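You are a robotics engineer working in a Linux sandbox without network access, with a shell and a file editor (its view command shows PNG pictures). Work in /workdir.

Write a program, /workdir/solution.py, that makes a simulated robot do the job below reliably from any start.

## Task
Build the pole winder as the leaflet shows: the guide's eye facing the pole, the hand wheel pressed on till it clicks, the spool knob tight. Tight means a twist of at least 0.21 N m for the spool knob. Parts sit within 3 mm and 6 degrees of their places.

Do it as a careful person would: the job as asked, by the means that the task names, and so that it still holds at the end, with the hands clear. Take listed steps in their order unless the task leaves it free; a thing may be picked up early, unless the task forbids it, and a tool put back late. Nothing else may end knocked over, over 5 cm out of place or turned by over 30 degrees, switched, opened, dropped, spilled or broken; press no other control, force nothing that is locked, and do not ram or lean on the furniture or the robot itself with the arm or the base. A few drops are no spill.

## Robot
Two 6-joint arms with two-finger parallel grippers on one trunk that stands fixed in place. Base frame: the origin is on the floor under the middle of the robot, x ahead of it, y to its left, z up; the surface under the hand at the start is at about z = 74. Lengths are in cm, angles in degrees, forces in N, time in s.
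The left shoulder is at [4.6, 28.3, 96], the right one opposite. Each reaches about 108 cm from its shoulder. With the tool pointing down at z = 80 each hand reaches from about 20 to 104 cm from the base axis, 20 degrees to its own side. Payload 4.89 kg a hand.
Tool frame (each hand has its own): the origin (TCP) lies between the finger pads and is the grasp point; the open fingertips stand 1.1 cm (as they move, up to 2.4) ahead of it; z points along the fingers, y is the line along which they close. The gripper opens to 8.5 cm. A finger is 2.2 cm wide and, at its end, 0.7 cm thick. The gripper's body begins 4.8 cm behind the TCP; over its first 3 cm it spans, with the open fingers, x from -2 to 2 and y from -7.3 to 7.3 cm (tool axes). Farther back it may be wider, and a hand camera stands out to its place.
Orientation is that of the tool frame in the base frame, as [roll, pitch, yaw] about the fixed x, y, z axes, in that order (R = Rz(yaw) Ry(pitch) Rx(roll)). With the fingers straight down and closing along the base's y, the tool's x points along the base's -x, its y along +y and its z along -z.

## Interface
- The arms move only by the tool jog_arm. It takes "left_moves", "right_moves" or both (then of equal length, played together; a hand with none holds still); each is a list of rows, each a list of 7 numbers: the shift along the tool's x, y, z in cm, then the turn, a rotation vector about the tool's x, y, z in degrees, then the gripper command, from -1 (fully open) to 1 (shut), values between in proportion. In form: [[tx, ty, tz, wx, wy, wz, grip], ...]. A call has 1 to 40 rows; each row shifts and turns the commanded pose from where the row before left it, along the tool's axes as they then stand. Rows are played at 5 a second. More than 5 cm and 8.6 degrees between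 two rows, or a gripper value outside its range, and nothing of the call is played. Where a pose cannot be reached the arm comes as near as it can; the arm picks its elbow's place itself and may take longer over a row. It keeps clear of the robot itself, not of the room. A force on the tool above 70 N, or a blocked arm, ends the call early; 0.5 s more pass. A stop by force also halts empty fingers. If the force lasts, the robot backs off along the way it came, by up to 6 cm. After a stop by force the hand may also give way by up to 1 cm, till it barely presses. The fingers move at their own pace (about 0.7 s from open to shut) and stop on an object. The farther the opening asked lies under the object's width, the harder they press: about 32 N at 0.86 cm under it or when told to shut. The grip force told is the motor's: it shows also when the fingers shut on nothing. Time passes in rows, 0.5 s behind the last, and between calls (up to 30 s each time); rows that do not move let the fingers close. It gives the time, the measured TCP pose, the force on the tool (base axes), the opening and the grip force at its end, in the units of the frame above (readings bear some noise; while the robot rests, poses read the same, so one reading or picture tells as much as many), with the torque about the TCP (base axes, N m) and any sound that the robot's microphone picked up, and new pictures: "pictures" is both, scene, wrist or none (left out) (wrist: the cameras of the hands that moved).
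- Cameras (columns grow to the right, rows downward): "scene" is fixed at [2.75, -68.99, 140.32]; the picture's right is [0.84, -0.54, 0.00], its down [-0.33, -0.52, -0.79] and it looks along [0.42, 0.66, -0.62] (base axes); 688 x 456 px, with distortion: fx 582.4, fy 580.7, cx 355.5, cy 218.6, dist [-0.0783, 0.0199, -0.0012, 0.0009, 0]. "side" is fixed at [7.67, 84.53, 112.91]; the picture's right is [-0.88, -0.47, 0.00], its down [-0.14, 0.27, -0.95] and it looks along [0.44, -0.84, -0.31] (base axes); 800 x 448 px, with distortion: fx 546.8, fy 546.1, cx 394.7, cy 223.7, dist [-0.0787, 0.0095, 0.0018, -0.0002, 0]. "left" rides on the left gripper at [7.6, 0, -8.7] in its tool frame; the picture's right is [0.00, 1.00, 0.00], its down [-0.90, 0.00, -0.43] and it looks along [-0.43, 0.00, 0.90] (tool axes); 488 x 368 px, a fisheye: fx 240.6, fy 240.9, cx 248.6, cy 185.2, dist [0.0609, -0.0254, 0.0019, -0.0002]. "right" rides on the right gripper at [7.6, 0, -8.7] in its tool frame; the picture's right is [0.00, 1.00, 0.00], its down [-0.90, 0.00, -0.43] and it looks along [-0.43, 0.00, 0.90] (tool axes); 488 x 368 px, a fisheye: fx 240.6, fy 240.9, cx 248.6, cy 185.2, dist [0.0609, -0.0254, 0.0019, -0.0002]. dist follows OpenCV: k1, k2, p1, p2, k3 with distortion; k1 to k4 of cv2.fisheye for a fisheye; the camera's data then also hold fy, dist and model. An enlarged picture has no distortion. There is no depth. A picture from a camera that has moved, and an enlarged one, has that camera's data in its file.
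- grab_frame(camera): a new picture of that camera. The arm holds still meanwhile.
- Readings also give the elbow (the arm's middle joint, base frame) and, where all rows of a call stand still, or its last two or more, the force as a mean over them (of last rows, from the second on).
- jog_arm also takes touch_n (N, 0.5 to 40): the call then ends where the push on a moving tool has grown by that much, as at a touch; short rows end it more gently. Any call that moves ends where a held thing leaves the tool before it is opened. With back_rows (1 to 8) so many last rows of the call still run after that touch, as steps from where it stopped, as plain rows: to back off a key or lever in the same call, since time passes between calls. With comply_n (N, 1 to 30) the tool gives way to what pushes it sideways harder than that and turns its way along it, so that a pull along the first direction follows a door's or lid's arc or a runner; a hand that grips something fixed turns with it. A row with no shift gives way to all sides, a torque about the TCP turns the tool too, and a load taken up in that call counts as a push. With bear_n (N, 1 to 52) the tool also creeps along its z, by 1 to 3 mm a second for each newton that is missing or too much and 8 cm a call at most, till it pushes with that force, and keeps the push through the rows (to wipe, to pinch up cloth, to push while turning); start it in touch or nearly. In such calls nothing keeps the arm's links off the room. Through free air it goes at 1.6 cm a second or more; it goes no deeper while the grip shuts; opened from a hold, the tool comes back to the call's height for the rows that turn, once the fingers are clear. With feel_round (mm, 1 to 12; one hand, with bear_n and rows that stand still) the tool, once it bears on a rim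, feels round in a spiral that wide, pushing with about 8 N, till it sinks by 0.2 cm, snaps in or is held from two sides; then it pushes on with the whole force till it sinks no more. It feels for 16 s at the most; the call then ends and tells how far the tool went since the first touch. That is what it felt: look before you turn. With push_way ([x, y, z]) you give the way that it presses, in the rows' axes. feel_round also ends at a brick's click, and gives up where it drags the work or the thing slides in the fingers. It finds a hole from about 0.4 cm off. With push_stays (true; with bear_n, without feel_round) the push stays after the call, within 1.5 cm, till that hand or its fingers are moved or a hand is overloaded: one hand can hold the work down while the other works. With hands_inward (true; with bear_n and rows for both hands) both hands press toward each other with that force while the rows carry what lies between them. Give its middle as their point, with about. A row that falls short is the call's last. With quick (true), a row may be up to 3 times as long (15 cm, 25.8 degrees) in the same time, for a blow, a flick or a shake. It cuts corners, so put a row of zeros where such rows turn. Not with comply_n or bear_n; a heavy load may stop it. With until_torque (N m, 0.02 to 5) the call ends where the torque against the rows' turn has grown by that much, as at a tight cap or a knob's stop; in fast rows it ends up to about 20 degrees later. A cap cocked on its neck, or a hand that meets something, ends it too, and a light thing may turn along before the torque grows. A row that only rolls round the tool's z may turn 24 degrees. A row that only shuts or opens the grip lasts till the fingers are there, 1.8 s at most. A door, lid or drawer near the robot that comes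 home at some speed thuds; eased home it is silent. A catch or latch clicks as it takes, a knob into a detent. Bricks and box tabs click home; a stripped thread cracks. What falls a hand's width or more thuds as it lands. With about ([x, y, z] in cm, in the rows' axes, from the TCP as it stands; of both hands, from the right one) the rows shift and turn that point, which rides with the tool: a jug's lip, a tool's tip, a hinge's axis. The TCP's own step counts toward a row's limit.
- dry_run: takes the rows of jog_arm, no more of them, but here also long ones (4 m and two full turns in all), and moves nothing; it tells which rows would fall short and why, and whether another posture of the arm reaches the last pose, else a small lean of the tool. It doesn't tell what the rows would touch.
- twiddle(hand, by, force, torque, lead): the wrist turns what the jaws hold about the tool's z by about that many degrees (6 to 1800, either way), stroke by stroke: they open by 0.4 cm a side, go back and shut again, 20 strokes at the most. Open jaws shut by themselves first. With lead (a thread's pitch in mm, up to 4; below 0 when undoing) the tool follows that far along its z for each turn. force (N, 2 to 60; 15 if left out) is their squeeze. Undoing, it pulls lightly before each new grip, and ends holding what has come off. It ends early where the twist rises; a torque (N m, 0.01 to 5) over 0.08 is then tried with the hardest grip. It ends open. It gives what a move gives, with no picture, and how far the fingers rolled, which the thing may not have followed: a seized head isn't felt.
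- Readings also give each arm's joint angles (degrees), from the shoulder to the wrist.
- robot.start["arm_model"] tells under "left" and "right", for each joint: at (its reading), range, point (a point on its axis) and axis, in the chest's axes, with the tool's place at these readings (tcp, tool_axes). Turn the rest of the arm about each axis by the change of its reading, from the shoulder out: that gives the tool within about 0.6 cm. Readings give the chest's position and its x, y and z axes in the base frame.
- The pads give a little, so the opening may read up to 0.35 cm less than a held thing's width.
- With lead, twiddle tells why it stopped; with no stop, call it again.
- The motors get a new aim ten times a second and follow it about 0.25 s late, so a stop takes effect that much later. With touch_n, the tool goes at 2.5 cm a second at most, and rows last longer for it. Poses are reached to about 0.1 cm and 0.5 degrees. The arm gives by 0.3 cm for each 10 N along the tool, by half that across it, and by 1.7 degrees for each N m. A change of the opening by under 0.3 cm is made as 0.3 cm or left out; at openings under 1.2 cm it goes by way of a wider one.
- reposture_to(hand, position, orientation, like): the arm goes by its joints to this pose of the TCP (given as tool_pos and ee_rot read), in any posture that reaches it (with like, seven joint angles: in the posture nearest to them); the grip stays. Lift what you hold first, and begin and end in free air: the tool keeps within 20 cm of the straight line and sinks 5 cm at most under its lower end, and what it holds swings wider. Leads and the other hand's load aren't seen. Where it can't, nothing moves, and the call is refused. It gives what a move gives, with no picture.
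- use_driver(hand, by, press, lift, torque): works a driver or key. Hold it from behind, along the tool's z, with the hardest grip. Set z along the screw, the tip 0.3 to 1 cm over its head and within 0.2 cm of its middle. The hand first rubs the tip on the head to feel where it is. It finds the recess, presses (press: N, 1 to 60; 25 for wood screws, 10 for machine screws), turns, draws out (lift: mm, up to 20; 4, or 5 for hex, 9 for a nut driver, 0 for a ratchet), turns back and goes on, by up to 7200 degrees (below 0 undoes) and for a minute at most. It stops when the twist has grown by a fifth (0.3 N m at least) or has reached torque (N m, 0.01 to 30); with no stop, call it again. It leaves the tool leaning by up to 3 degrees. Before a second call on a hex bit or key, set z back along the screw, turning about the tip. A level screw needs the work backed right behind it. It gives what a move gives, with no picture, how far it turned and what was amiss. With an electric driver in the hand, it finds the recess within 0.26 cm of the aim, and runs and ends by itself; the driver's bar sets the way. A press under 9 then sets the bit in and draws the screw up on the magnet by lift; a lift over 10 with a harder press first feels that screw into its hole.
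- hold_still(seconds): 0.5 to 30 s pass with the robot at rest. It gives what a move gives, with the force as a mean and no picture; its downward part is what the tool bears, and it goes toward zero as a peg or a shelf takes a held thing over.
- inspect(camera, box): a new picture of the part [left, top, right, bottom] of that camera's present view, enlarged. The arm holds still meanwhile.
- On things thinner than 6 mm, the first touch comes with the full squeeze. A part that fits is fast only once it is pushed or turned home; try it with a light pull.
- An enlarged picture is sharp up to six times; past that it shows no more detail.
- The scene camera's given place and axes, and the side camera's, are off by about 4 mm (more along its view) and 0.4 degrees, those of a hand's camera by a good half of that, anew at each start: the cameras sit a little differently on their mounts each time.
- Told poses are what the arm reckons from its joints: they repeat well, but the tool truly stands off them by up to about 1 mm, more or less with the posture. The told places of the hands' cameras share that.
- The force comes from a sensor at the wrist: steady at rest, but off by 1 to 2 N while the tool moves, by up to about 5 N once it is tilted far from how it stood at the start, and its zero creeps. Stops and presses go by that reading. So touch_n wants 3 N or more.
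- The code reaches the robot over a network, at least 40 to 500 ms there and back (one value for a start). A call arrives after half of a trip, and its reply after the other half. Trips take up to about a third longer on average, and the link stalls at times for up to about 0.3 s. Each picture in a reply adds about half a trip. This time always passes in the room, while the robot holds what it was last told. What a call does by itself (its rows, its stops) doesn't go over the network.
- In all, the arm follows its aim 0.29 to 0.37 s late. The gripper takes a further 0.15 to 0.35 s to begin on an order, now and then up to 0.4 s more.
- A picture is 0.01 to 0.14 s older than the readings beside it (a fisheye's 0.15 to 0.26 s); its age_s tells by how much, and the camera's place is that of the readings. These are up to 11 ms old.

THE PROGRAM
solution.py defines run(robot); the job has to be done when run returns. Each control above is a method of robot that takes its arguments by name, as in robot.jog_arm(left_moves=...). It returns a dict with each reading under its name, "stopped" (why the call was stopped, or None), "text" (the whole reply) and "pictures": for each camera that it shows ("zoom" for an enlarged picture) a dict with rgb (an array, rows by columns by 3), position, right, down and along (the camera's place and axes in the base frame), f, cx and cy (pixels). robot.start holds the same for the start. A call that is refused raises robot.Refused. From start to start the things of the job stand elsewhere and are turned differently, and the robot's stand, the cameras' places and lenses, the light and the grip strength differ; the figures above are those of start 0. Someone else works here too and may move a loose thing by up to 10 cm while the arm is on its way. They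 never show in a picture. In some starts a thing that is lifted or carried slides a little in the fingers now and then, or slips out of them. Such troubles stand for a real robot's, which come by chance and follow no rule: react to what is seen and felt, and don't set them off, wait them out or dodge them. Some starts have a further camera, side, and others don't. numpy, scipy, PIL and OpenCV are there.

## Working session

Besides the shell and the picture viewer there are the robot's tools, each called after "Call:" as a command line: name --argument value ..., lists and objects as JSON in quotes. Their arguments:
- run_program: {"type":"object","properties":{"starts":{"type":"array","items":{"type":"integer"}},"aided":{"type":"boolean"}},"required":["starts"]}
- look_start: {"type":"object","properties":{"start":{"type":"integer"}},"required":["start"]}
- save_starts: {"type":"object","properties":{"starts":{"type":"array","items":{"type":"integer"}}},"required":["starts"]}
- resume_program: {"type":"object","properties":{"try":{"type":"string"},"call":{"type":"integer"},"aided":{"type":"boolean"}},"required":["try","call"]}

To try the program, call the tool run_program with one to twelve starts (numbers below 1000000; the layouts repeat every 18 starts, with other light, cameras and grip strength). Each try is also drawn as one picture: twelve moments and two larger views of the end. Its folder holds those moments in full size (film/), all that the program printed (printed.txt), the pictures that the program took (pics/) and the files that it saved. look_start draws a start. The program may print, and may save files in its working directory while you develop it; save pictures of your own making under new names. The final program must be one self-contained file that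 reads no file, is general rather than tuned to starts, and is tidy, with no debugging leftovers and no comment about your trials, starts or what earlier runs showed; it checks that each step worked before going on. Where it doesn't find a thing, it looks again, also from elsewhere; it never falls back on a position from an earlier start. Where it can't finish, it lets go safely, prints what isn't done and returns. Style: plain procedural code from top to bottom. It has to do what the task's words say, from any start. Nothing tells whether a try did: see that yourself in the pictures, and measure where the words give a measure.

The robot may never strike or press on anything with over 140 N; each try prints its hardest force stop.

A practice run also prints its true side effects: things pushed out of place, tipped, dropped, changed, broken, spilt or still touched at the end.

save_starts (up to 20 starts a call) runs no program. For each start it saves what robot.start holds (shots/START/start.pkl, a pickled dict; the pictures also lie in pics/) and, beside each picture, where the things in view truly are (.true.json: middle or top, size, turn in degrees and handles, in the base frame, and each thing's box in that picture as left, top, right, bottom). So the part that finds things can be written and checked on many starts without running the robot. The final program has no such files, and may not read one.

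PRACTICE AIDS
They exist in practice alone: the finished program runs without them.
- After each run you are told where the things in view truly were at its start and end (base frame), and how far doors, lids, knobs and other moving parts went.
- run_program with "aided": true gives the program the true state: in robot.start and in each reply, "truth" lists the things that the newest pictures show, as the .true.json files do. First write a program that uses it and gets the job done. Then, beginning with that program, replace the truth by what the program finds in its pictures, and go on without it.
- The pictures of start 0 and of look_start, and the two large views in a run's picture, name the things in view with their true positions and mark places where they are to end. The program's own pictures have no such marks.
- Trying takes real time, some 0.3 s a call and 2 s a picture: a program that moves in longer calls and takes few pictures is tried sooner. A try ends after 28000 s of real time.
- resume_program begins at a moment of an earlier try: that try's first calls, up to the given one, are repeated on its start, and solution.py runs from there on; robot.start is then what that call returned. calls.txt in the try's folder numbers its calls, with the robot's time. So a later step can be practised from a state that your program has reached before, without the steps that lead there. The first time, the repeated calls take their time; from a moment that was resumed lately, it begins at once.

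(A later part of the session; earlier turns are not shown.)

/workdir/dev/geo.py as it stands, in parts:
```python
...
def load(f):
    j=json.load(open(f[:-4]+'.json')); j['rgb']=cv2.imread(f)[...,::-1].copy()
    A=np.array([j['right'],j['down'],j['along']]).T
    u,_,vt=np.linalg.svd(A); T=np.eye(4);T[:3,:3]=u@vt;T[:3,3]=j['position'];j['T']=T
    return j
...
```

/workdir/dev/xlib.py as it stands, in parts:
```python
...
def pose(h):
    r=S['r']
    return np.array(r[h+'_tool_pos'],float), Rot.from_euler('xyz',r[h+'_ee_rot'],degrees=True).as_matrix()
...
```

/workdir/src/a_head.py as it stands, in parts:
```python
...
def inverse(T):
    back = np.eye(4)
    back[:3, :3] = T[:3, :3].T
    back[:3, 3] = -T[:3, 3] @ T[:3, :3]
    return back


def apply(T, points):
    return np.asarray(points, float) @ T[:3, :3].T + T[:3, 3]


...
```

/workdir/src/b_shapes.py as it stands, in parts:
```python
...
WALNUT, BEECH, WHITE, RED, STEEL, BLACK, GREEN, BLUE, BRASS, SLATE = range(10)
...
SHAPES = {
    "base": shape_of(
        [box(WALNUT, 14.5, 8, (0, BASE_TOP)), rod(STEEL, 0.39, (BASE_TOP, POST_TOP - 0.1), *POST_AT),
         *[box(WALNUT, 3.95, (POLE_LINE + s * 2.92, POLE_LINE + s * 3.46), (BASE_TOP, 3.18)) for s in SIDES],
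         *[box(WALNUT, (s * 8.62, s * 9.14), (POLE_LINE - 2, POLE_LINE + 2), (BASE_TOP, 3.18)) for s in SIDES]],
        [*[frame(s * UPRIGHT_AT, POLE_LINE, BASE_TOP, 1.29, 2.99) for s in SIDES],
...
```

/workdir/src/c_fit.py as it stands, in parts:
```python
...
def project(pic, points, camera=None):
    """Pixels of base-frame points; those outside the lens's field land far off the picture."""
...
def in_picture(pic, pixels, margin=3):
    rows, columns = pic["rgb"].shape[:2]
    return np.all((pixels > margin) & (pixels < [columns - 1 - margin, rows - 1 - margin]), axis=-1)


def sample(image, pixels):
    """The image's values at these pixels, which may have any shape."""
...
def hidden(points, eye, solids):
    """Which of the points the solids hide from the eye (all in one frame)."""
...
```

Call:
run_program --starts '[1,2,5,10,13,15,17,25,32]' --aided true

```text
start 1: the program ran to its end; ended at 103 s after 44 calls; force stops 0; side effects: none; picture: runs/009_start1/film.png
truly, at the start (base frame, cm): winder base middle [72.5, 6.0, 79.8], turned -90.0 degrees; drip pan middle [86.5, 2.5, 75.9], turned -90.0 degrees; upright middle [83.0, -14.7, 80.3], turned -88.0 degrees; bearing middle [77.0, -15.0, 76.0], turned -90.0 degrees; keeper middle [71.0, -12.7, 75.6], turned 99.0 degrees; upright middle [75.1, -22.2, 80.3], turned 56.0 degrees; bearing middle [75.7, -31.8, 76.0], turned 126.0 degrees; keeper middle [66.5, -22.5, 75.6], turned -90.0 degrees; wrapped pole middle [85.8, 32.3, 77.9], turned 0.0 degrees; felt brake pad middle [58.9, 34.8, 75.1], turned 36.0 degrees; twine spool middle [75.7, 40.7, 77.6], turned -73.0 degrees; twine guide middle [73.5, 28.5, 79.3], turned -90.0 degrees; hand wheel middle [65.4, -35.6,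 76.3], turned 92.0 degrees; spool knob middle [63.8, 41.4, 75.7], turned 97.0 degrees; winder board middle [75.0, 6.0, 74.4], turned -90.0 degrees; pole rest middle [85.5, 33.0, 75.7], turned -90.0 degrees
truly, at the end (base frame, cm): winder base middle [72.5, 6.0, 79.8], turned -90.0 degrees; drip pan middle [86.5, 2.5, 75.9], turned -90.0 degrees; upright middle [83.0, -14.7, 80.3], turned -88.0 degrees; bearing middle [77.0, -15.0, 76.0], turned -90.0 degrees; keeper middle [71.0, -12.7, 75.6], turned 99.0 degrees; upright middle [75.1, -22.2, 80.3], turned 56.0 degrees; bearing middle [75.7, -31.8, 76.0], turned 126.0 degrees; keeper middle [66.5, -22.5, 75.6], turned -90.0 degrees; wrapped pole middle [85.8, 32.3, 77.9], turned 0.0 degrees; felt brake pad middle [58.9, 34.8, 75.1], turned 36.0 degrees; twine spool middle [75.7, 40.7, 77.6], turned -73.0 degrees; twine guide middle [73.5, 28.5, 79.3], turned -90.0 degrees; hand wheel middle [65.4, -35.6, 76.3], turned 92.0 degrees; spool knob middle [63.8, 41.4, 75.7], turned 97.0 degrees
unreach right 0 5
took 83.68630743026733

start 2: the program ran to its end; ended at 103 s after 46 calls; force stops 0; side effects: none; picture: runs/009_start2/film.png
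truly, at the start (base frame, cm): winder base middle [47.0, 2.2, 79.8], turned 87.0 degrees; drip pan middle [61.7, -2.4, 75.9], turned -90.0 degrees; upright middle [58.8, -16.4, 80.3], turned -103.0 degrees; bearing middle [52.6, -16.9, 76.0], turned 84.0 degrees; keeper middle [45.5, -18.3, 75.6], turned 52.0 degrees; upright middle [51.1, -33.8, 80.3], turned -104.0 degrees; bearing middle [47.9, -25.9, 76.0], turned -7.0 degrees; keeper middle [62.3, -39.0, 75.6], turned 7.0 degrees; wrapped pole middle [61.1, 27.4, 77.9], turned 0.0 degrees; felt brake pad middle [41.3, 30.9, 75.4], turned -97.0 degrees; twine spool middle [35.9, 41.0, 77.6], turned 162.0 degrees; twine guide middle [48.8, 23.7, 79.3], turned -90.0 degrees; hand wheel middle [42.0, -37.7, 76.3], turned 8.0 degrees; spool knob middle [42.6, 40.5, 75.7], turned -115.0 degrees; pole rest middle [60.8, 28.1, 75.7], turned -90.0 degrees; winder board middle [50.2, 1.2, 74.4], turned -90.0 degrees
truly, at the end (base frame, cm): winder base middle [47.0, 2.2, 79.8], turned 87.0 degrees; drip pan middle [61.7, -2.4, 75.9], turned -90.0 degrees; upright middle [58.8, -16.4, 80.3], turned -103.0 degrees; bearing middle [52.6, -16.9, 76.0], turned 84.0 degrees; keeper middle [45.5, -18.3, 75.6], turned 52.0 degrees; upright middle [51.1, -33.8, 80.3], turned -104.0 degrees; bearing middle [47.9, -25.9, 76.0], turned -7.0 degrees; keeper middle [62.3, -39.0, 75.6], turned 7.0 degrees; wrapped pole middle [61.1, 27.4, 77.9], turned 0.0 degrees; felt brake pad middle [41.3, 30.9, 75.4], turned -97.0 degrees; twine spool middle [35.9, 41.0, 77.6], turned 162.0 degrees; twine guide middle [48.8, 23.7, 79.3], turned -90.0 degrees; hand wheel middle [42.0, -37.7, 76.3], turned 8.0 degrees; spool knob middle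 [42.6, 40.5, 75.7], turned -115.0 degrees; pole rest middle [60.8, 28.1, 75.7], turned -90.0 degrees
took 74.61759400367737

start 5: the program ran to its end; ended at 113 s after 46 calls; force stops 0; side effects: none; picture: runs/009_start5/film.png
truly, at the start (base frame, cm): winder base middle [37.5, 6.4, 79.8], turned -91.0 degrees; drip pan middle [50.2, -3.5, 75.9], turned -89.0 degrees; upright middle [50.1, -16.8, 80.3], turned -1.0 degrees; bearing middle [45.7, -15.8, 76.0], turned 149.0 degrees; keeper middle [34.8, -14.8, 75.6], turned 145.0 degrees; upright middle [41.6, -33.7, 80.3], turned -79.0 degrees; bearing middle [42.4, -26.4, 76.0], turned 100.0 degrees; keeper middle [50.0, -35.6, 75.6], turned -92.0 degrees; wrapped pole middle [51.2, 32.4, 77.9], turned -1.0 degrees; felt brake pad middle [23.9, 6.0, 75.1], turned 9.0 degrees; twine spool middle [42.6, 36.1, 77.6], turned -70.0 degrees; twine guide middle [38.8, 28.8, 79.3], turned -91.0 degrees; hand wheel middle [35.1, -26.5, 76.3], turned 106.0 degrees; spool knob middle [42.6, 43.2, 75.7], turned -162.0 degrees; winder leaflet middle [70.6, 14.1, 87.3], turned -81.0 degrees; pole rest middle [50.9, 33.2, 75.7], turned -91.0 degrees
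truly, at the end (base frame, cm): winder base middle [37.5, 6.4, 79.8], turned -91.0 degrees; drip pan middle [50.2, -3.5, 75.9], turned -89.0 degrees; upright middle [50.1, -16.8, 80.3], turned -1.0 degrees; bearing middle [45.7, -15.8, 76.0], turned 149.0 degrees; keeper middle [34.8, -14.8, 75.6], turned 145.0 degrees; upright middle [41.6, -33.7, 80.3], turned -79.0 degrees; bearing middle [42.4, -26.4, 76.0], turned 100.0 degrees; keeper middle [50.0, -35.6, 75.6], turned -92.0 degrees; wrapped pole middle [51.2, 32.4, 77.9], turned -1.0 degrees; felt brake pad middle [23.9, 6.0, 75.1], turned 9.0 degrees; twine spool middle [42.6, 36.1, 77.6], turned -70.0 degrees; twine guide middle [38.8, 28.8, 79.3], turned -91.0 degrees; hand wheel middle [35.1, -26.5, 76.3], turned 106.0 degrees; spool knob middle [42.6, 43.2, 75.7], turned -162.0 degrees; pole rest middle [50.9, 33.2, 75.7], turned -91.0 degrees
took 102.89636540412903

start 10: the program ran to its end; ended at 106 s after 46 calls; force stops 0; side effects: none; picture: runs/009_start10/film.png
truly, at the start (base frame, cm): winder base middle [52.8, -2.7, 79.8], turned -92.0 degrees; drip pan middle [66.7, -6.6, 75.9], turned -92.0 degrees; upright middle [65.5, -20.5, 80.3], turned 73.0 degrees; bearing middle [59.0, -22.5, 76.0], turned -73.0 degrees; keeper middle [46.8, -26.1, 75.6], turned -110.0 degrees; upright middle [53.3, -43.1, 80.3], turned -167.0 degrees; bearing middle [55.7, -34.6, 76.0], turned 92.0 degrees; keeper middle [55.1, -29.5, 75.6], turned -116.0 degrees; wrapped pole middle [66.9, 23.1, 77.9], turned -2.0 degrees; felt brake pad middle [57.1, 36.5, 75.4], turned 26.0 degrees; twine spool middle [45.3, 37.9, 77.6], turned 74.0 degrees; twine guide middle [54.5,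 19.7, 79.3], turned -92.0 degrees; hand wheel middle [64.1, -30.8, 76.3], turned -110.0 degrees; spool knob middle [42.2, 26.9, 75.7], turned 16.0 degrees; pole rest middle [66.6, 23.9, 75.7], turned -92.0 degrees; winder board middle [55.3, -2.8, 74.4], turned -92.0 degrees
truly, at the end (base frame, cm): winder base middle [52.8, -2.7, 79.8], turned -92.0 degrees; drip pan middle [66.7, -6.6, 75.9], turned -92.0 degrees; upright middle [65.5, -20.5, 80.3], turned 73.0 degrees; bearing middle [59.0, -22.5, 76.0], turned -73.0 degrees; keeper middle [46.8, -26.1, 75.6], turned -110.0 degrees; upright middle [53.3, -43.1, 80.3], turned -167.0 degrees; bearing middle [55.7, -34.6, 76.0], turned 92.0 degrees; keeper middle [55.1, -29.5, 75.6], turned -116.0 degrees; wrapped pole middle [66.9, 23.1, 77.9], turned -2.0 degrees; felt brake pad middle [57.1, 36.5, 75.4], turned 26.0 degrees; twine spool middle [45.3, 37.9, 77.6], turned 74.0 degrees; twine guide middle [54.5, 19.7, 79.3], turned -92.0 degrees; hand wheel middle [64.1, -30.8, 76.3], turned -110.0 degrees; spool knob middle [42.2, 26.9, 75.7], turned 16.0 degrees
took 92.14802598953247

start 13: the program ran to its end; ended at 110 s after 46 calls; force stops 0; side effects: none; picture: runs/009_start13/film.png
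truly, at the start (base frame, cm): winder base middle [52.0, 1.7, 79.8], turned -89.0 degrees; drip pan middle [67.0, -8.0, 75.9], turned 105.0 degrees; upright middle [61.5, -22.1, 80.3], turned -8.0 degrees; bearing middle [56.7, -19.2, 76.0], turned -89.0 degrees; keeper middle [46.2, -19.3, 75.6], turned -89.0 degrees; upright middle [61.4, -32.1, 80.3], turned 137.0 degrees; bearing middle [61.6, -38.5, 76.0], turned -113.0 degrees; keeper middle [49.0, -29.1, 75.6], turned -127.0 degrees; wrapped pole middle [65.1, 28.1, 77.9], turned 1.0 degrees; felt brake pad middle [39.0, 18.9, 75.3], turned -137.0 degrees; twine spool middle [55.1, 31.2, 77.6], turned 116.0 degrees; twine guide middle [52.8, 24.2, 79.3], turned -89.0 degrees; hand wheel middle [45.0, -37.7, 76.3], turned 164.0 degrees; spool knob middle [44.0, 39.7, 75.7], turned -14.0 degrees; winder board middle [54.5, 1.7, 74.4], turned -89.0 degrees; pole rest middle [64.7, 28.8, 75.7], turned -89.0 degrees
truly, at the end (base frame, cm): winder base middle [52.0, 1.7, 79.8], turned -89.0 degrees; drip pan middle [67.0, -8.0, 75.9], turned 105.0 degrees; upright middle [61.5, -22.1, 80.3], turned -8.0 degrees; bearing middle [56.7, -19.2, 76.0], turned -89.0 degrees; keeper middle [46.2, -19.3, 75.6], turned -89.0 degrees; upright middle [61.4, -32.1, 80.3], turned 137.0 degrees; bearing middle [61.6, -38.5, 76.0], turned -113.0 degrees; keeper middle [49.0, -29.1, 75.6], turned -127.0 degrees; wrapped pole middle [65.1, 28.1, 77.9], turned 1.0 degrees; felt brake pad middle [39.0, 18.9, 75.3], turned -137.0 degrees; twine spool middle [55.1, 31.2, 77.6], turned 116.0 degrees; twine guide middle [52.8, 24.2, 79.3], turned -89.0 degrees; hand wheel middle [45.0, -37.7, 76.3], turned 164.0 degrees; spool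 knob middle [44.0, 39.7, 75.7], turned -14.0 degrees; pole rest middle [64.7, 28.8, 75.7], turned -89.0 degrees
took 100.14746403694153

start 15: the program ran to its end; ended at 123 s after 46 calls; force stops 0; side effects: none; picture: runs/009_start15/film.png
truly, at the start (base frame, cm): winder base middle [43.5, 10.6, 79.8], turned -67.0 degrees; drip pan middle [61.5, 7.5, 75.9], turned -90.0 degrees; upright middle [60.5, -12.0, 80.3], turned 0.0 degrees; bearing middle [55.6, -12.5, 76.0], turned 91.0 degrees; keeper middle [44.0, -11.6, 75.6], turned -177.0 degrees; upright middle [58.2, -29.5, 80.3], turned 128.0 degrees; bearing middle [49.5, -14.5, 76.0], turned -117.0 degrees; keeper middle [40.9, -23.4, 75.6], turned -114.0 degrees; wrapped pole middle [60.8, 37.3, 77.9], turned 0.0 degrees; felt brake pad middle [49.8, 48.0, 75.4], turned 107.0 degrees; twine spool middle [39.2, 50.0, 77.6], turned 153.0 degrees; twine guide middle [48.5, 33.5, 79.3], turned -90.0 degrees; hand wheel middle [49.4, -29.3, 76.3], turned -106.0 degrees; spool knob middle [42.9, 41.6, 75.7], turned -36.0 degrees; pole rest middle [60.5, 38.0, 75.7], turned -90.0 degrees; winder leaflet middle [82.5, 17.1, 87.3], turned -78.0 degrees
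truly, at the end (base frame, cm): winder base middle [43.5, 10.6, 79.8], turned -67.0 degrees; drip pan middle [61.5, 7.5, 75.9], turned -90.0 degrees; upright middle [60.5, -12.0, 80.3], turned 0.0 degrees; bearing middle [55.6, -12.5, 76.0], turned 91.0 degrees; keeper middle [44.0, -11.6, 75.6], turned -177.0 degrees; upright middle [58.2, -29.5, 80.3], turned 128.0 degrees; bearing middle [49.5, -14.5, 76.0], turned -117.0 degrees; keeper middle [40.9, -23.4, 75.6], turned -114.0 degrees; wrapped pole middle [60.8, 37.3, 77.9], turned 0.0 degrees; felt brake pad middle [49.8, 48.0, 75.4], turned 107.0 degrees; twine spool middle [39.2, 50.0, 77.6], turned 153.0 degrees; twine guide middle [48.5, 33.5, 79.3], turned -90.0 degrees; hand wheel middle [49.4, -29.3, 76.3], turned -106.0 degrees; spool knob middle [42.9, 41.6, 75.7], turned -36.0 degrees; pole rest middle [60.5, 38.0, 75.7], turned -90.0 degrees
took 110.44848608970642

start 17: the program ran to its end; ended at 111 s after 46 calls; force stops 0; side effects: none; picture: runs/009_start17/film.png
truly, at the start (base frame, cm): winder base middle [41.2, -1.2, 79.8], turned 77.0 degrees; drip pan middle [62.1, 0.9, 75.9], turned -106.0 degrees; upright middle [62.4, -16.5, 80.3], turned 142.0 degrees; bearing middle [57.7, -22.9, 76.0], turned 8.0 degrees; keeper middle [41.5, -20.0, 75.6], turned -90.0 degrees; upright middle [56.0, -32.8, 80.3], turned 26.0 degrees; bearing middle [51.6, -40.5, 76.0], turned 63.0 degrees; keeper middle [59.3, -40.8, 75.6], turned 44.0 degrees; wrapped pole middle [60.8, 27.3, 77.9], turned 0.0 degrees; felt brake pad middle [47.7, 41.7, 75.4], turned 1.0 degrees; twine spool middle [53.2, 30.0, 77.6], turned 19.0 degrees; twine guide middle [48.5, 23.5,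 79.3], turned -90.0 degrees; hand wheel middle [43.6, -38.6, 76.3], turned 162.0 degrees; spool knob middle [40.9, 36.4, 75.7], turned 8.0 degrees; pole rest middle [60.5, 28.0, 75.7], turned -90.0 degrees; winder board middle [50.0, 1.0, 74.4], turned -90.0 degrees
truly, at the end (base frame, cm): winder base middle [41.2, -1.2, 79.8], turned 77.0 degrees; drip pan middle [62.1, 0.9, 75.9], turned -106.0 degrees; upright middle [62.4, -16.5, 80.3], turned 142.0 degrees; bearing middle [57.7, -22.9, 76.0], turned 8.0 degrees; keeper middle [41.5, -20.0, 75.6], turned -90.0 degrees; upright middle [56.0, -32.8, 80.3], turned 26.0 degrees; bearing middle [51.6, -40.5, 76.0], turned 63.0 degrees; keeper middle [59.3, -40.8, 75.6], turned 44.0 degrees; wrapped pole middle [60.8, 27.3, 77.9], turned 0.0 degrees; felt brake pad middle [47.7, 41.7, 75.4], turned 1.0 degrees; twine spool middle [53.2, 30.0, 77.6], turned 19.0 degrees; twine guide middle [48.5, 23.5, 79.3], turned -90.0 degrees; hand wheel middle [43.6, -38.6, 76.3], turned 162.0 degrees; spool knob middle [40.9, 36.4, 75.7], turned 8.0 degrees; pole rest middle [60.5, 28.0, 75.7], turned -90.0 degrees
took 90.19219541549683

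start 25: the program ran to its end; ended at 107 s after 46 calls; force stops 0; side effects: none; picture: runs/009_start25/film.png
truly, at the start (base frame, cm): winder base middle [37.5, 11.0, 79.8], turned -90.0 degrees; drip pan middle [51.5, 7.5, 75.9], turned -90.0 degrees; upright middle [50.5, -12.0, 80.3], turned 0.0 degrees; bearing middle [44.2, -12.3, 76.0], turned -164.0 degrees; keeper middle [35.7, -8.6, 75.6], turned 29.0 degrees; upright middle [50.8, -28.6, 80.3], turned 25.0 degrees; bearing middle [37.9, -19.5, 76.0], turned -57.0 degrees; keeper middle [31.5, -17.5, 75.6], turned -90.0 degrees; wrapped pole middle [50.8, 37.3, 77.9], turned 0.0 degrees; felt brake pad middle [25.4, 21.3, 75.4], turned 79.0 degrees; twine spool middle [29.9, 49.9, 77.6], turned -55.0 degrees; twine guide middle [38.5, 33.5, 79.3], turned -90.0 degrees; hand wheel middle [37.7, -30.5, 76.3], turned -17.0 degrees; spool knob middle [41.8, 44.1, 75.7], turned 166.0 degrees; winder leaflet middle [73.2, 2.1, 87.3], turned -87.0 degrees; winder board middle [40.0, 11.0, 74.4], turned -90.0 degrees
truly, at the end (base frame, cm): winder base middle [37.5, 11.0, 79.8], turned -90.0 degrees; drip pan middle [51.5, 7.5, 75.9], turned -90.0 degrees; upright middle [50.5, -12.0, 80.3], turned 0.0 degrees; bearing middle [44.2, -12.3, 76.0], turned -164.0 degrees; keeper middle [35.7, -8.6, 75.6], turned 29.0 degrees; upright middle [50.8, -28.6, 80.3], turned 25.0 degrees; bearing middle [37.9, -19.5, 76.0], turned -57.0 degrees; keeper middle [31.5, -17.5, 75.6], turned -90.0 degrees; wrapped pole middle [50.8, 37.3, 77.9], turned 0.0 degrees; felt brake pad middle [25.4, 21.3, 75.4], turned 79.0 degrees; twine spool middle [29.9, 49.9, 77.6], turned -55.0 degrees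; twine guide middle [38.5, 33.5, 79.3], turned -90.0 degrees; hand wheel middle [37.7, -30.5, 76.3], turned -17.0 degrees; spool knob middle [41.8, 44.1, 75.7], turned 166.0 degrees; pole rest middle [50.5, 38.0, 75.7], turned -90.0 degrees
took 90.24169325828552

start 32: the program ran to its end; ended at 104 s after 46 calls; force stops 0; side effects: none; picture: runs/009_start32/film.png
truly, at the start (base frame, cm): winder base middle [52.5, 11.0, 79.8], turned -90.0 degrees; drip pan middle [66.5, 7.5, 75.9], turned -90.0 degrees; upright middle [61.9, -10.8, 80.3], turned 60.0 degrees; bearing middle [53.3, -8.4, 76.0], turned 6.0 degrees; keeper middle [46.9, -12.7, 75.6], turned 56.0 degrees; upright middle [54.2, -25.1, 80.3], turned -149.0 degrees; bearing middle [60.4, -19.7, 76.0], turned -146.0 degrees; keeper middle [66.9, -23.8, 75.6], turned -27.0 degrees; wrapped pole middle [65.8, 37.3, 77.9], turned 0.0 degrees; felt brake pad middle [39.4, 18.2, 75.2], turned 120.0 degrees; twine spool middle [56.1, 42.7, 77.6], turned -94.0 degrees; twine guide middle [53.5, 33.5, 79.3], turned -90.0 degrees; hand wheel middle [47.1, -22.6, 76.3], turned 77.0 degrees; spool knob middle [53.7, 51.3, 75.7], turned -113.0 degrees; pole rest middle [65.5, 38.0, 75.7], turned -90.0 degrees; winder leaflet middle [84.0, 17.2, 87.3], turned -86.0 degrees
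truly, at the end (base frame, cm): winder base middle [52.5, 11.0, 79.8], turned -90.0 degrees; drip pan middle [66.5, 7.5, 75.9], turned -90.0 degrees; upright middle [61.9, -10.8, 80.3], turned 60.0 degrees; bearing middle [53.3, -8.4, 76.0], turned 6.0 degrees; keeper middle [46.9, -12.7, 75.6], turned 56.0 degrees; upright middle [54.2, -25.1, 80.3], turned -149.0 degrees; bearing middle [60.4, -19.7, 76.0], turned -146.0 degrees; keeper middle [66.9, -23.8, 75.6], turned -27.0 degrees; wrapped pole middle [65.8, 37.3, 77.9], turned 0.0 degrees; felt brake pad middle [39.4, 18.2, 75.2], turned 120.0 degrees; twine spool middle [56.1, 42.7, 77.6], turned -94.0 degrees; twine guide middle [53.5, 33.5, 79.3], turned -90.0 degrees; hand wheel middle [47.1, -22.6, 76.3], turned 77.0 degrees; spool knob middle [53.7, 51.3, 75.7], turned -113.0 degrees; pole rest middle [65.5, 38.0, 75.7], turned -90.0 degrees
took 88.34913229942322
```

```bash
cd /workdir
python3 - <<'EOF'
import pickle,glob,cv2,numpy as np
I=[]
for f in sorted(glob.glob('runs/00[89]*/survey.pkl')):
    p=[q for q in pickle.load(open(f,'rb'))[0] if q['name']=='survey']
    I.append(np.vstack([cv2.resize(p[i]['rgb'],(320,320),interpolation=cv2.INTER_AREA) for i in (2,6)]))
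cv2.imwrite('/tmp/m.png',np.vstack([np.hstack(I[:6]),np.hstack(I[6:12])])[...,::-1])
EOF
```

```text
(no output)
```

View /tmp/m.png

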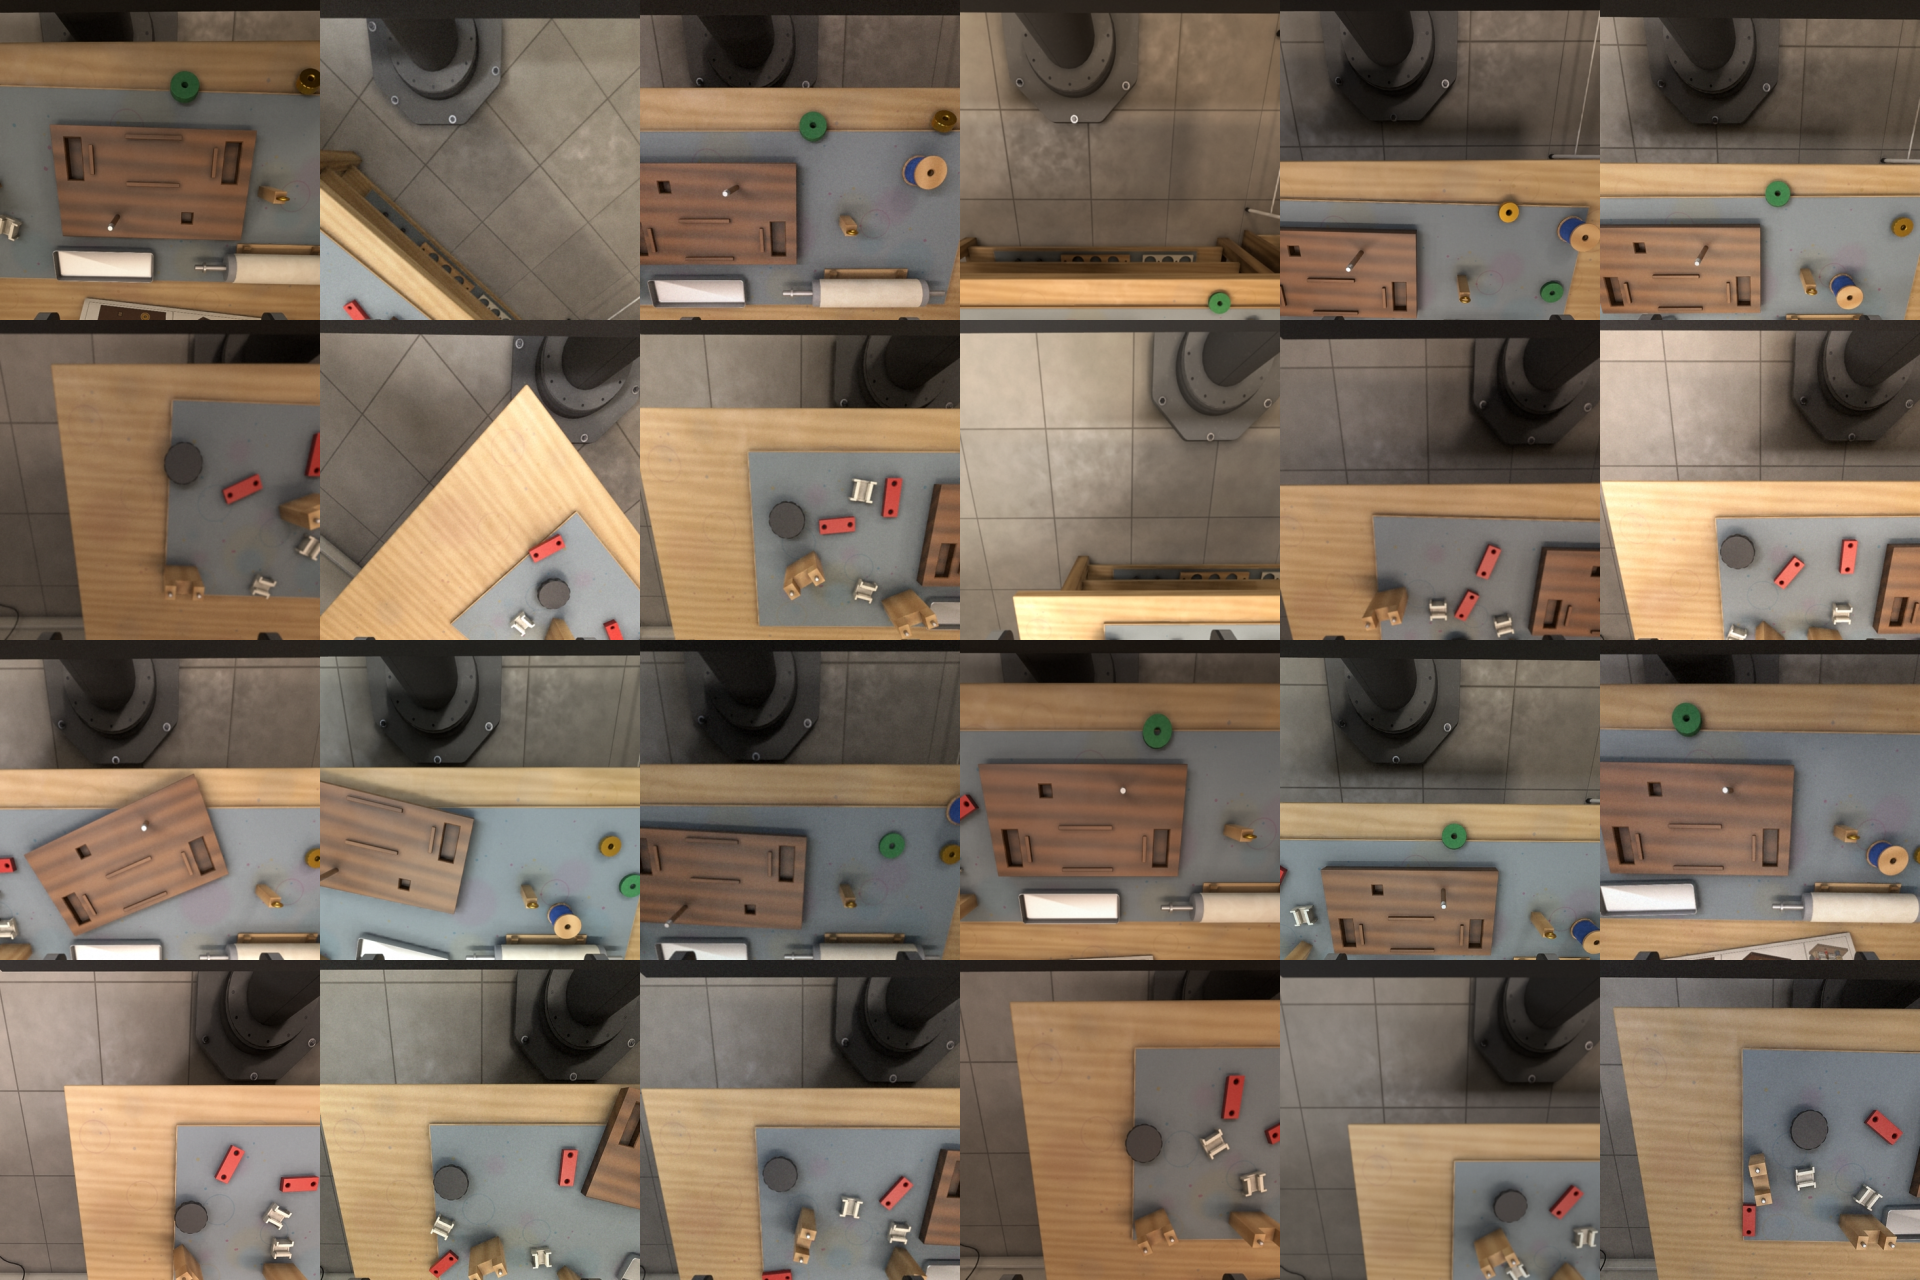

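```bash
cd /workdir; cat > dev/data.py <<'EOF'
import pickle,glob
NAMES={'winder base':'base','drip pan':'pan','upright':'upright','bearing':'bearing','keeper':'keeper','wrapped pole':'pole','felt brake pad':'pad','twine spool':'spool','twine guide':'guide','hand wheel':'wheel','spool knob':'knob','winder board':'board','winder leaflet':'leaflet','pole rest':'rest'}
def true_pose(t):
    k=NAMES[t['name']]
    if k=='pole':
        T=pose(t['centre'],(0,0,t['yaw']))@pose(turn=(90,0,0));return T@pose((0,0,-.75))
    T=pose(t['centre'],(0,0,t['yaw']));T[2,3]=t['centre'][2]-t['size'][2]/2
    if abs(T[2,3]-74.9)<.12:T[2,3]=74.9
    return T
def sets():
    for f in sorted(glob.glob('runs/00[89]*/survey.pkl')):
        pics,truth,start=pickle.load(open(f,'rb'))
        for p in pics+list(start.values()):
            A=np.array([p['right'],p['down'],p['along']]).T;u,_,vt=np.linalg.svd(A);T=np.eye(4);T[:3,:3]=u@vt;T[:3,3]=p['position'];p['told']=p['T']=T
        yield f.split('/')[1],pics,truth,start
EOF
cat > /tmp/a.py <<'EOF'
for f in 'src/a_head src/b_shapes src/c_fit dev/data'.split(): exec(open(f'{f}.py').read())
np.set_printoptions(precision=2,suppress=True,linewidth=160)
from collections import defaultdict
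D=defaultdict(list)
for name,pics,truth,start in sets():
    for p in pics:
        if p['name']!='survey':continue
        im=cv2.GaussianBlur(p['rgb'],(0,0),1).astype(np.float32)
        for t in truth:
            k=NAMES[t['name']]
            T=true_pose(t)
            if k=='board':
                P=np.array([[x,y,.9,SLATE] for x in range(-40,41,4) for y in range(-12,13,4)])
            elif k in SHAPES:
                sh=SHAPES[k];P=sh['skin'];P=P[~hidden(P[:,:3],apply(inverse(T),p['T'][:3,3]),sh['solids'])]
            else:continue
            u=project(p,apply(T,P[:,:3]));ok=in_picture(p,u)
            if ok.mean()<(.3 if k=='board' else .9):continue
            c=np.log(sample(im,u[ok])+10);f=np.c_[c[:,0]-c[:,1],c[:,2]-c[:,1],c.mean(1)]
            for col in np.unique(P[ok,3]):
                g=f[P[ok,3]==col]
                D[k,int(col)].append(np.median(g,0)[None] if k=='board' else g)
for k,v in sorted(D.items(),key=lambda kv:kv[0][1]):
    v=np.vstack(v);print(k,*[np.percentile(v[:,i],[5,25,50,75,95]) for i in range(3)])
EOF
python3 /tmp/a.py
python3 - <<'EOF'
import pickle,cv2,numpy as np
p=[q for q in pickle.load(open('/workdir/runs/008_start9/survey.pkl','rb'))[0] if q['name']=='survey']
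cv2.imwrite('/tmp/m.png',np.hstack([p[i]['rgb'] for i in (3,8,9)])[...,::-1])
EOF
```

```text
('base', 0) [0.17 0.24 0.28 0.31 0.36] [-0.33 -0.27 -0.23 -0.19 -0.12] [4.12 4.46 4.66 4.8  4.96]
('spool', 1) [0.01 0.14 0.21 0.26 0.31] [-0.43 -0.35 -0.28 -0.14  0.05] [4.35 4.7  4.94 5.11 5.24]
('guide', 1) [0.07 0.19 0.22 0.26 0.32] [-0.68 -0.36 -0.32 -0.26 -0.12] [4.14 4.4  4.64 4.8  4.98]
('upright', 1) [0.06 0.19 0.24 0.29 0.35] [-0.44 -0.38 -0.32 -0.26 -0.08] [4.34 4.56 4.73 4.94 5.27]
('pole', 2) [0.   0.05 0.1  0.13 0.23] [-0.31 -0.19 -0.13 -0.1  -0.05] [4.63 5.04 5.27 5.42 5.53]
('bearing', 2) [-0.01  0.03  0.06  0.1   0.14] [-0.17 -0.13 -0.11 -0.07 -0.01] [4.44 4.74 5.02 5.28 5.49]
('keeper', 3) [0.07 0.54 0.72 0.83 0.99] [-0.15 -0.11 -0.08 -0.05  0.02] [4.04 4.44 4.65 4.81 5.  ]
('pole', 4) [-0.02  0.03  0.06  0.09  0.12] [-0.15 -0.1  -0.06 -0.03 -0.01] [4.46 4.73 4.91 5.08 5.38]
('base', 4) [0.02 0.14 0.25 0.31 0.36] [-0.34 -0.27 -0.21 -0.12 -0.02] [4.13 4.37 4.59 4.84 5.38]
('pan', 4) [-0.03  0.01  0.05  0.09  0.15] [-0.15 -0.09 -0.05 -0.01  0.01] [4.27 4.59 4.86 5.2  5.57]
('upright', 4) [0.04 0.13 0.18 0.22 0.27] [-0.37 -0.29 -0.25 -0.16 -0.05] [4.67 4.93 5.1  5.26 5.44]
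('wheel', 5) [-0.02  0.03  0.06  0.09  0.13] [-0.1  -0.06 -0.04 -0.01  0.03] [3.95 4.28 4.43 4.56 4.7 ]
('pad', 6) [-0.6  -0.54 -0.5  -0.29  0.01] [-0.55 -0.48 -0.45 -0.39 -0.07] [4.1  4.35 4.46 4.6  4.78]
('spool', 7) [-0.36 -0.24 -0.03  0.15  0.25] [-0.28 -0.05  0.24  0.47  0.53] [3.8  4.27 4.47 4.68 4.96]
('knob', 8) [0.   0.1  0.24 0.31 0.39] [-1.15 -1.04 -0.73 -0.54 -0.08] [3.77 4.39 4.66 5.06 5.36]
('board', 9) [-0.04 -0.    0.03  0.05  0.09] [-0.1  -0.06 -0.03 -0.01  0.01] [4.66 4.77 4.9  4.98 5.07]
```

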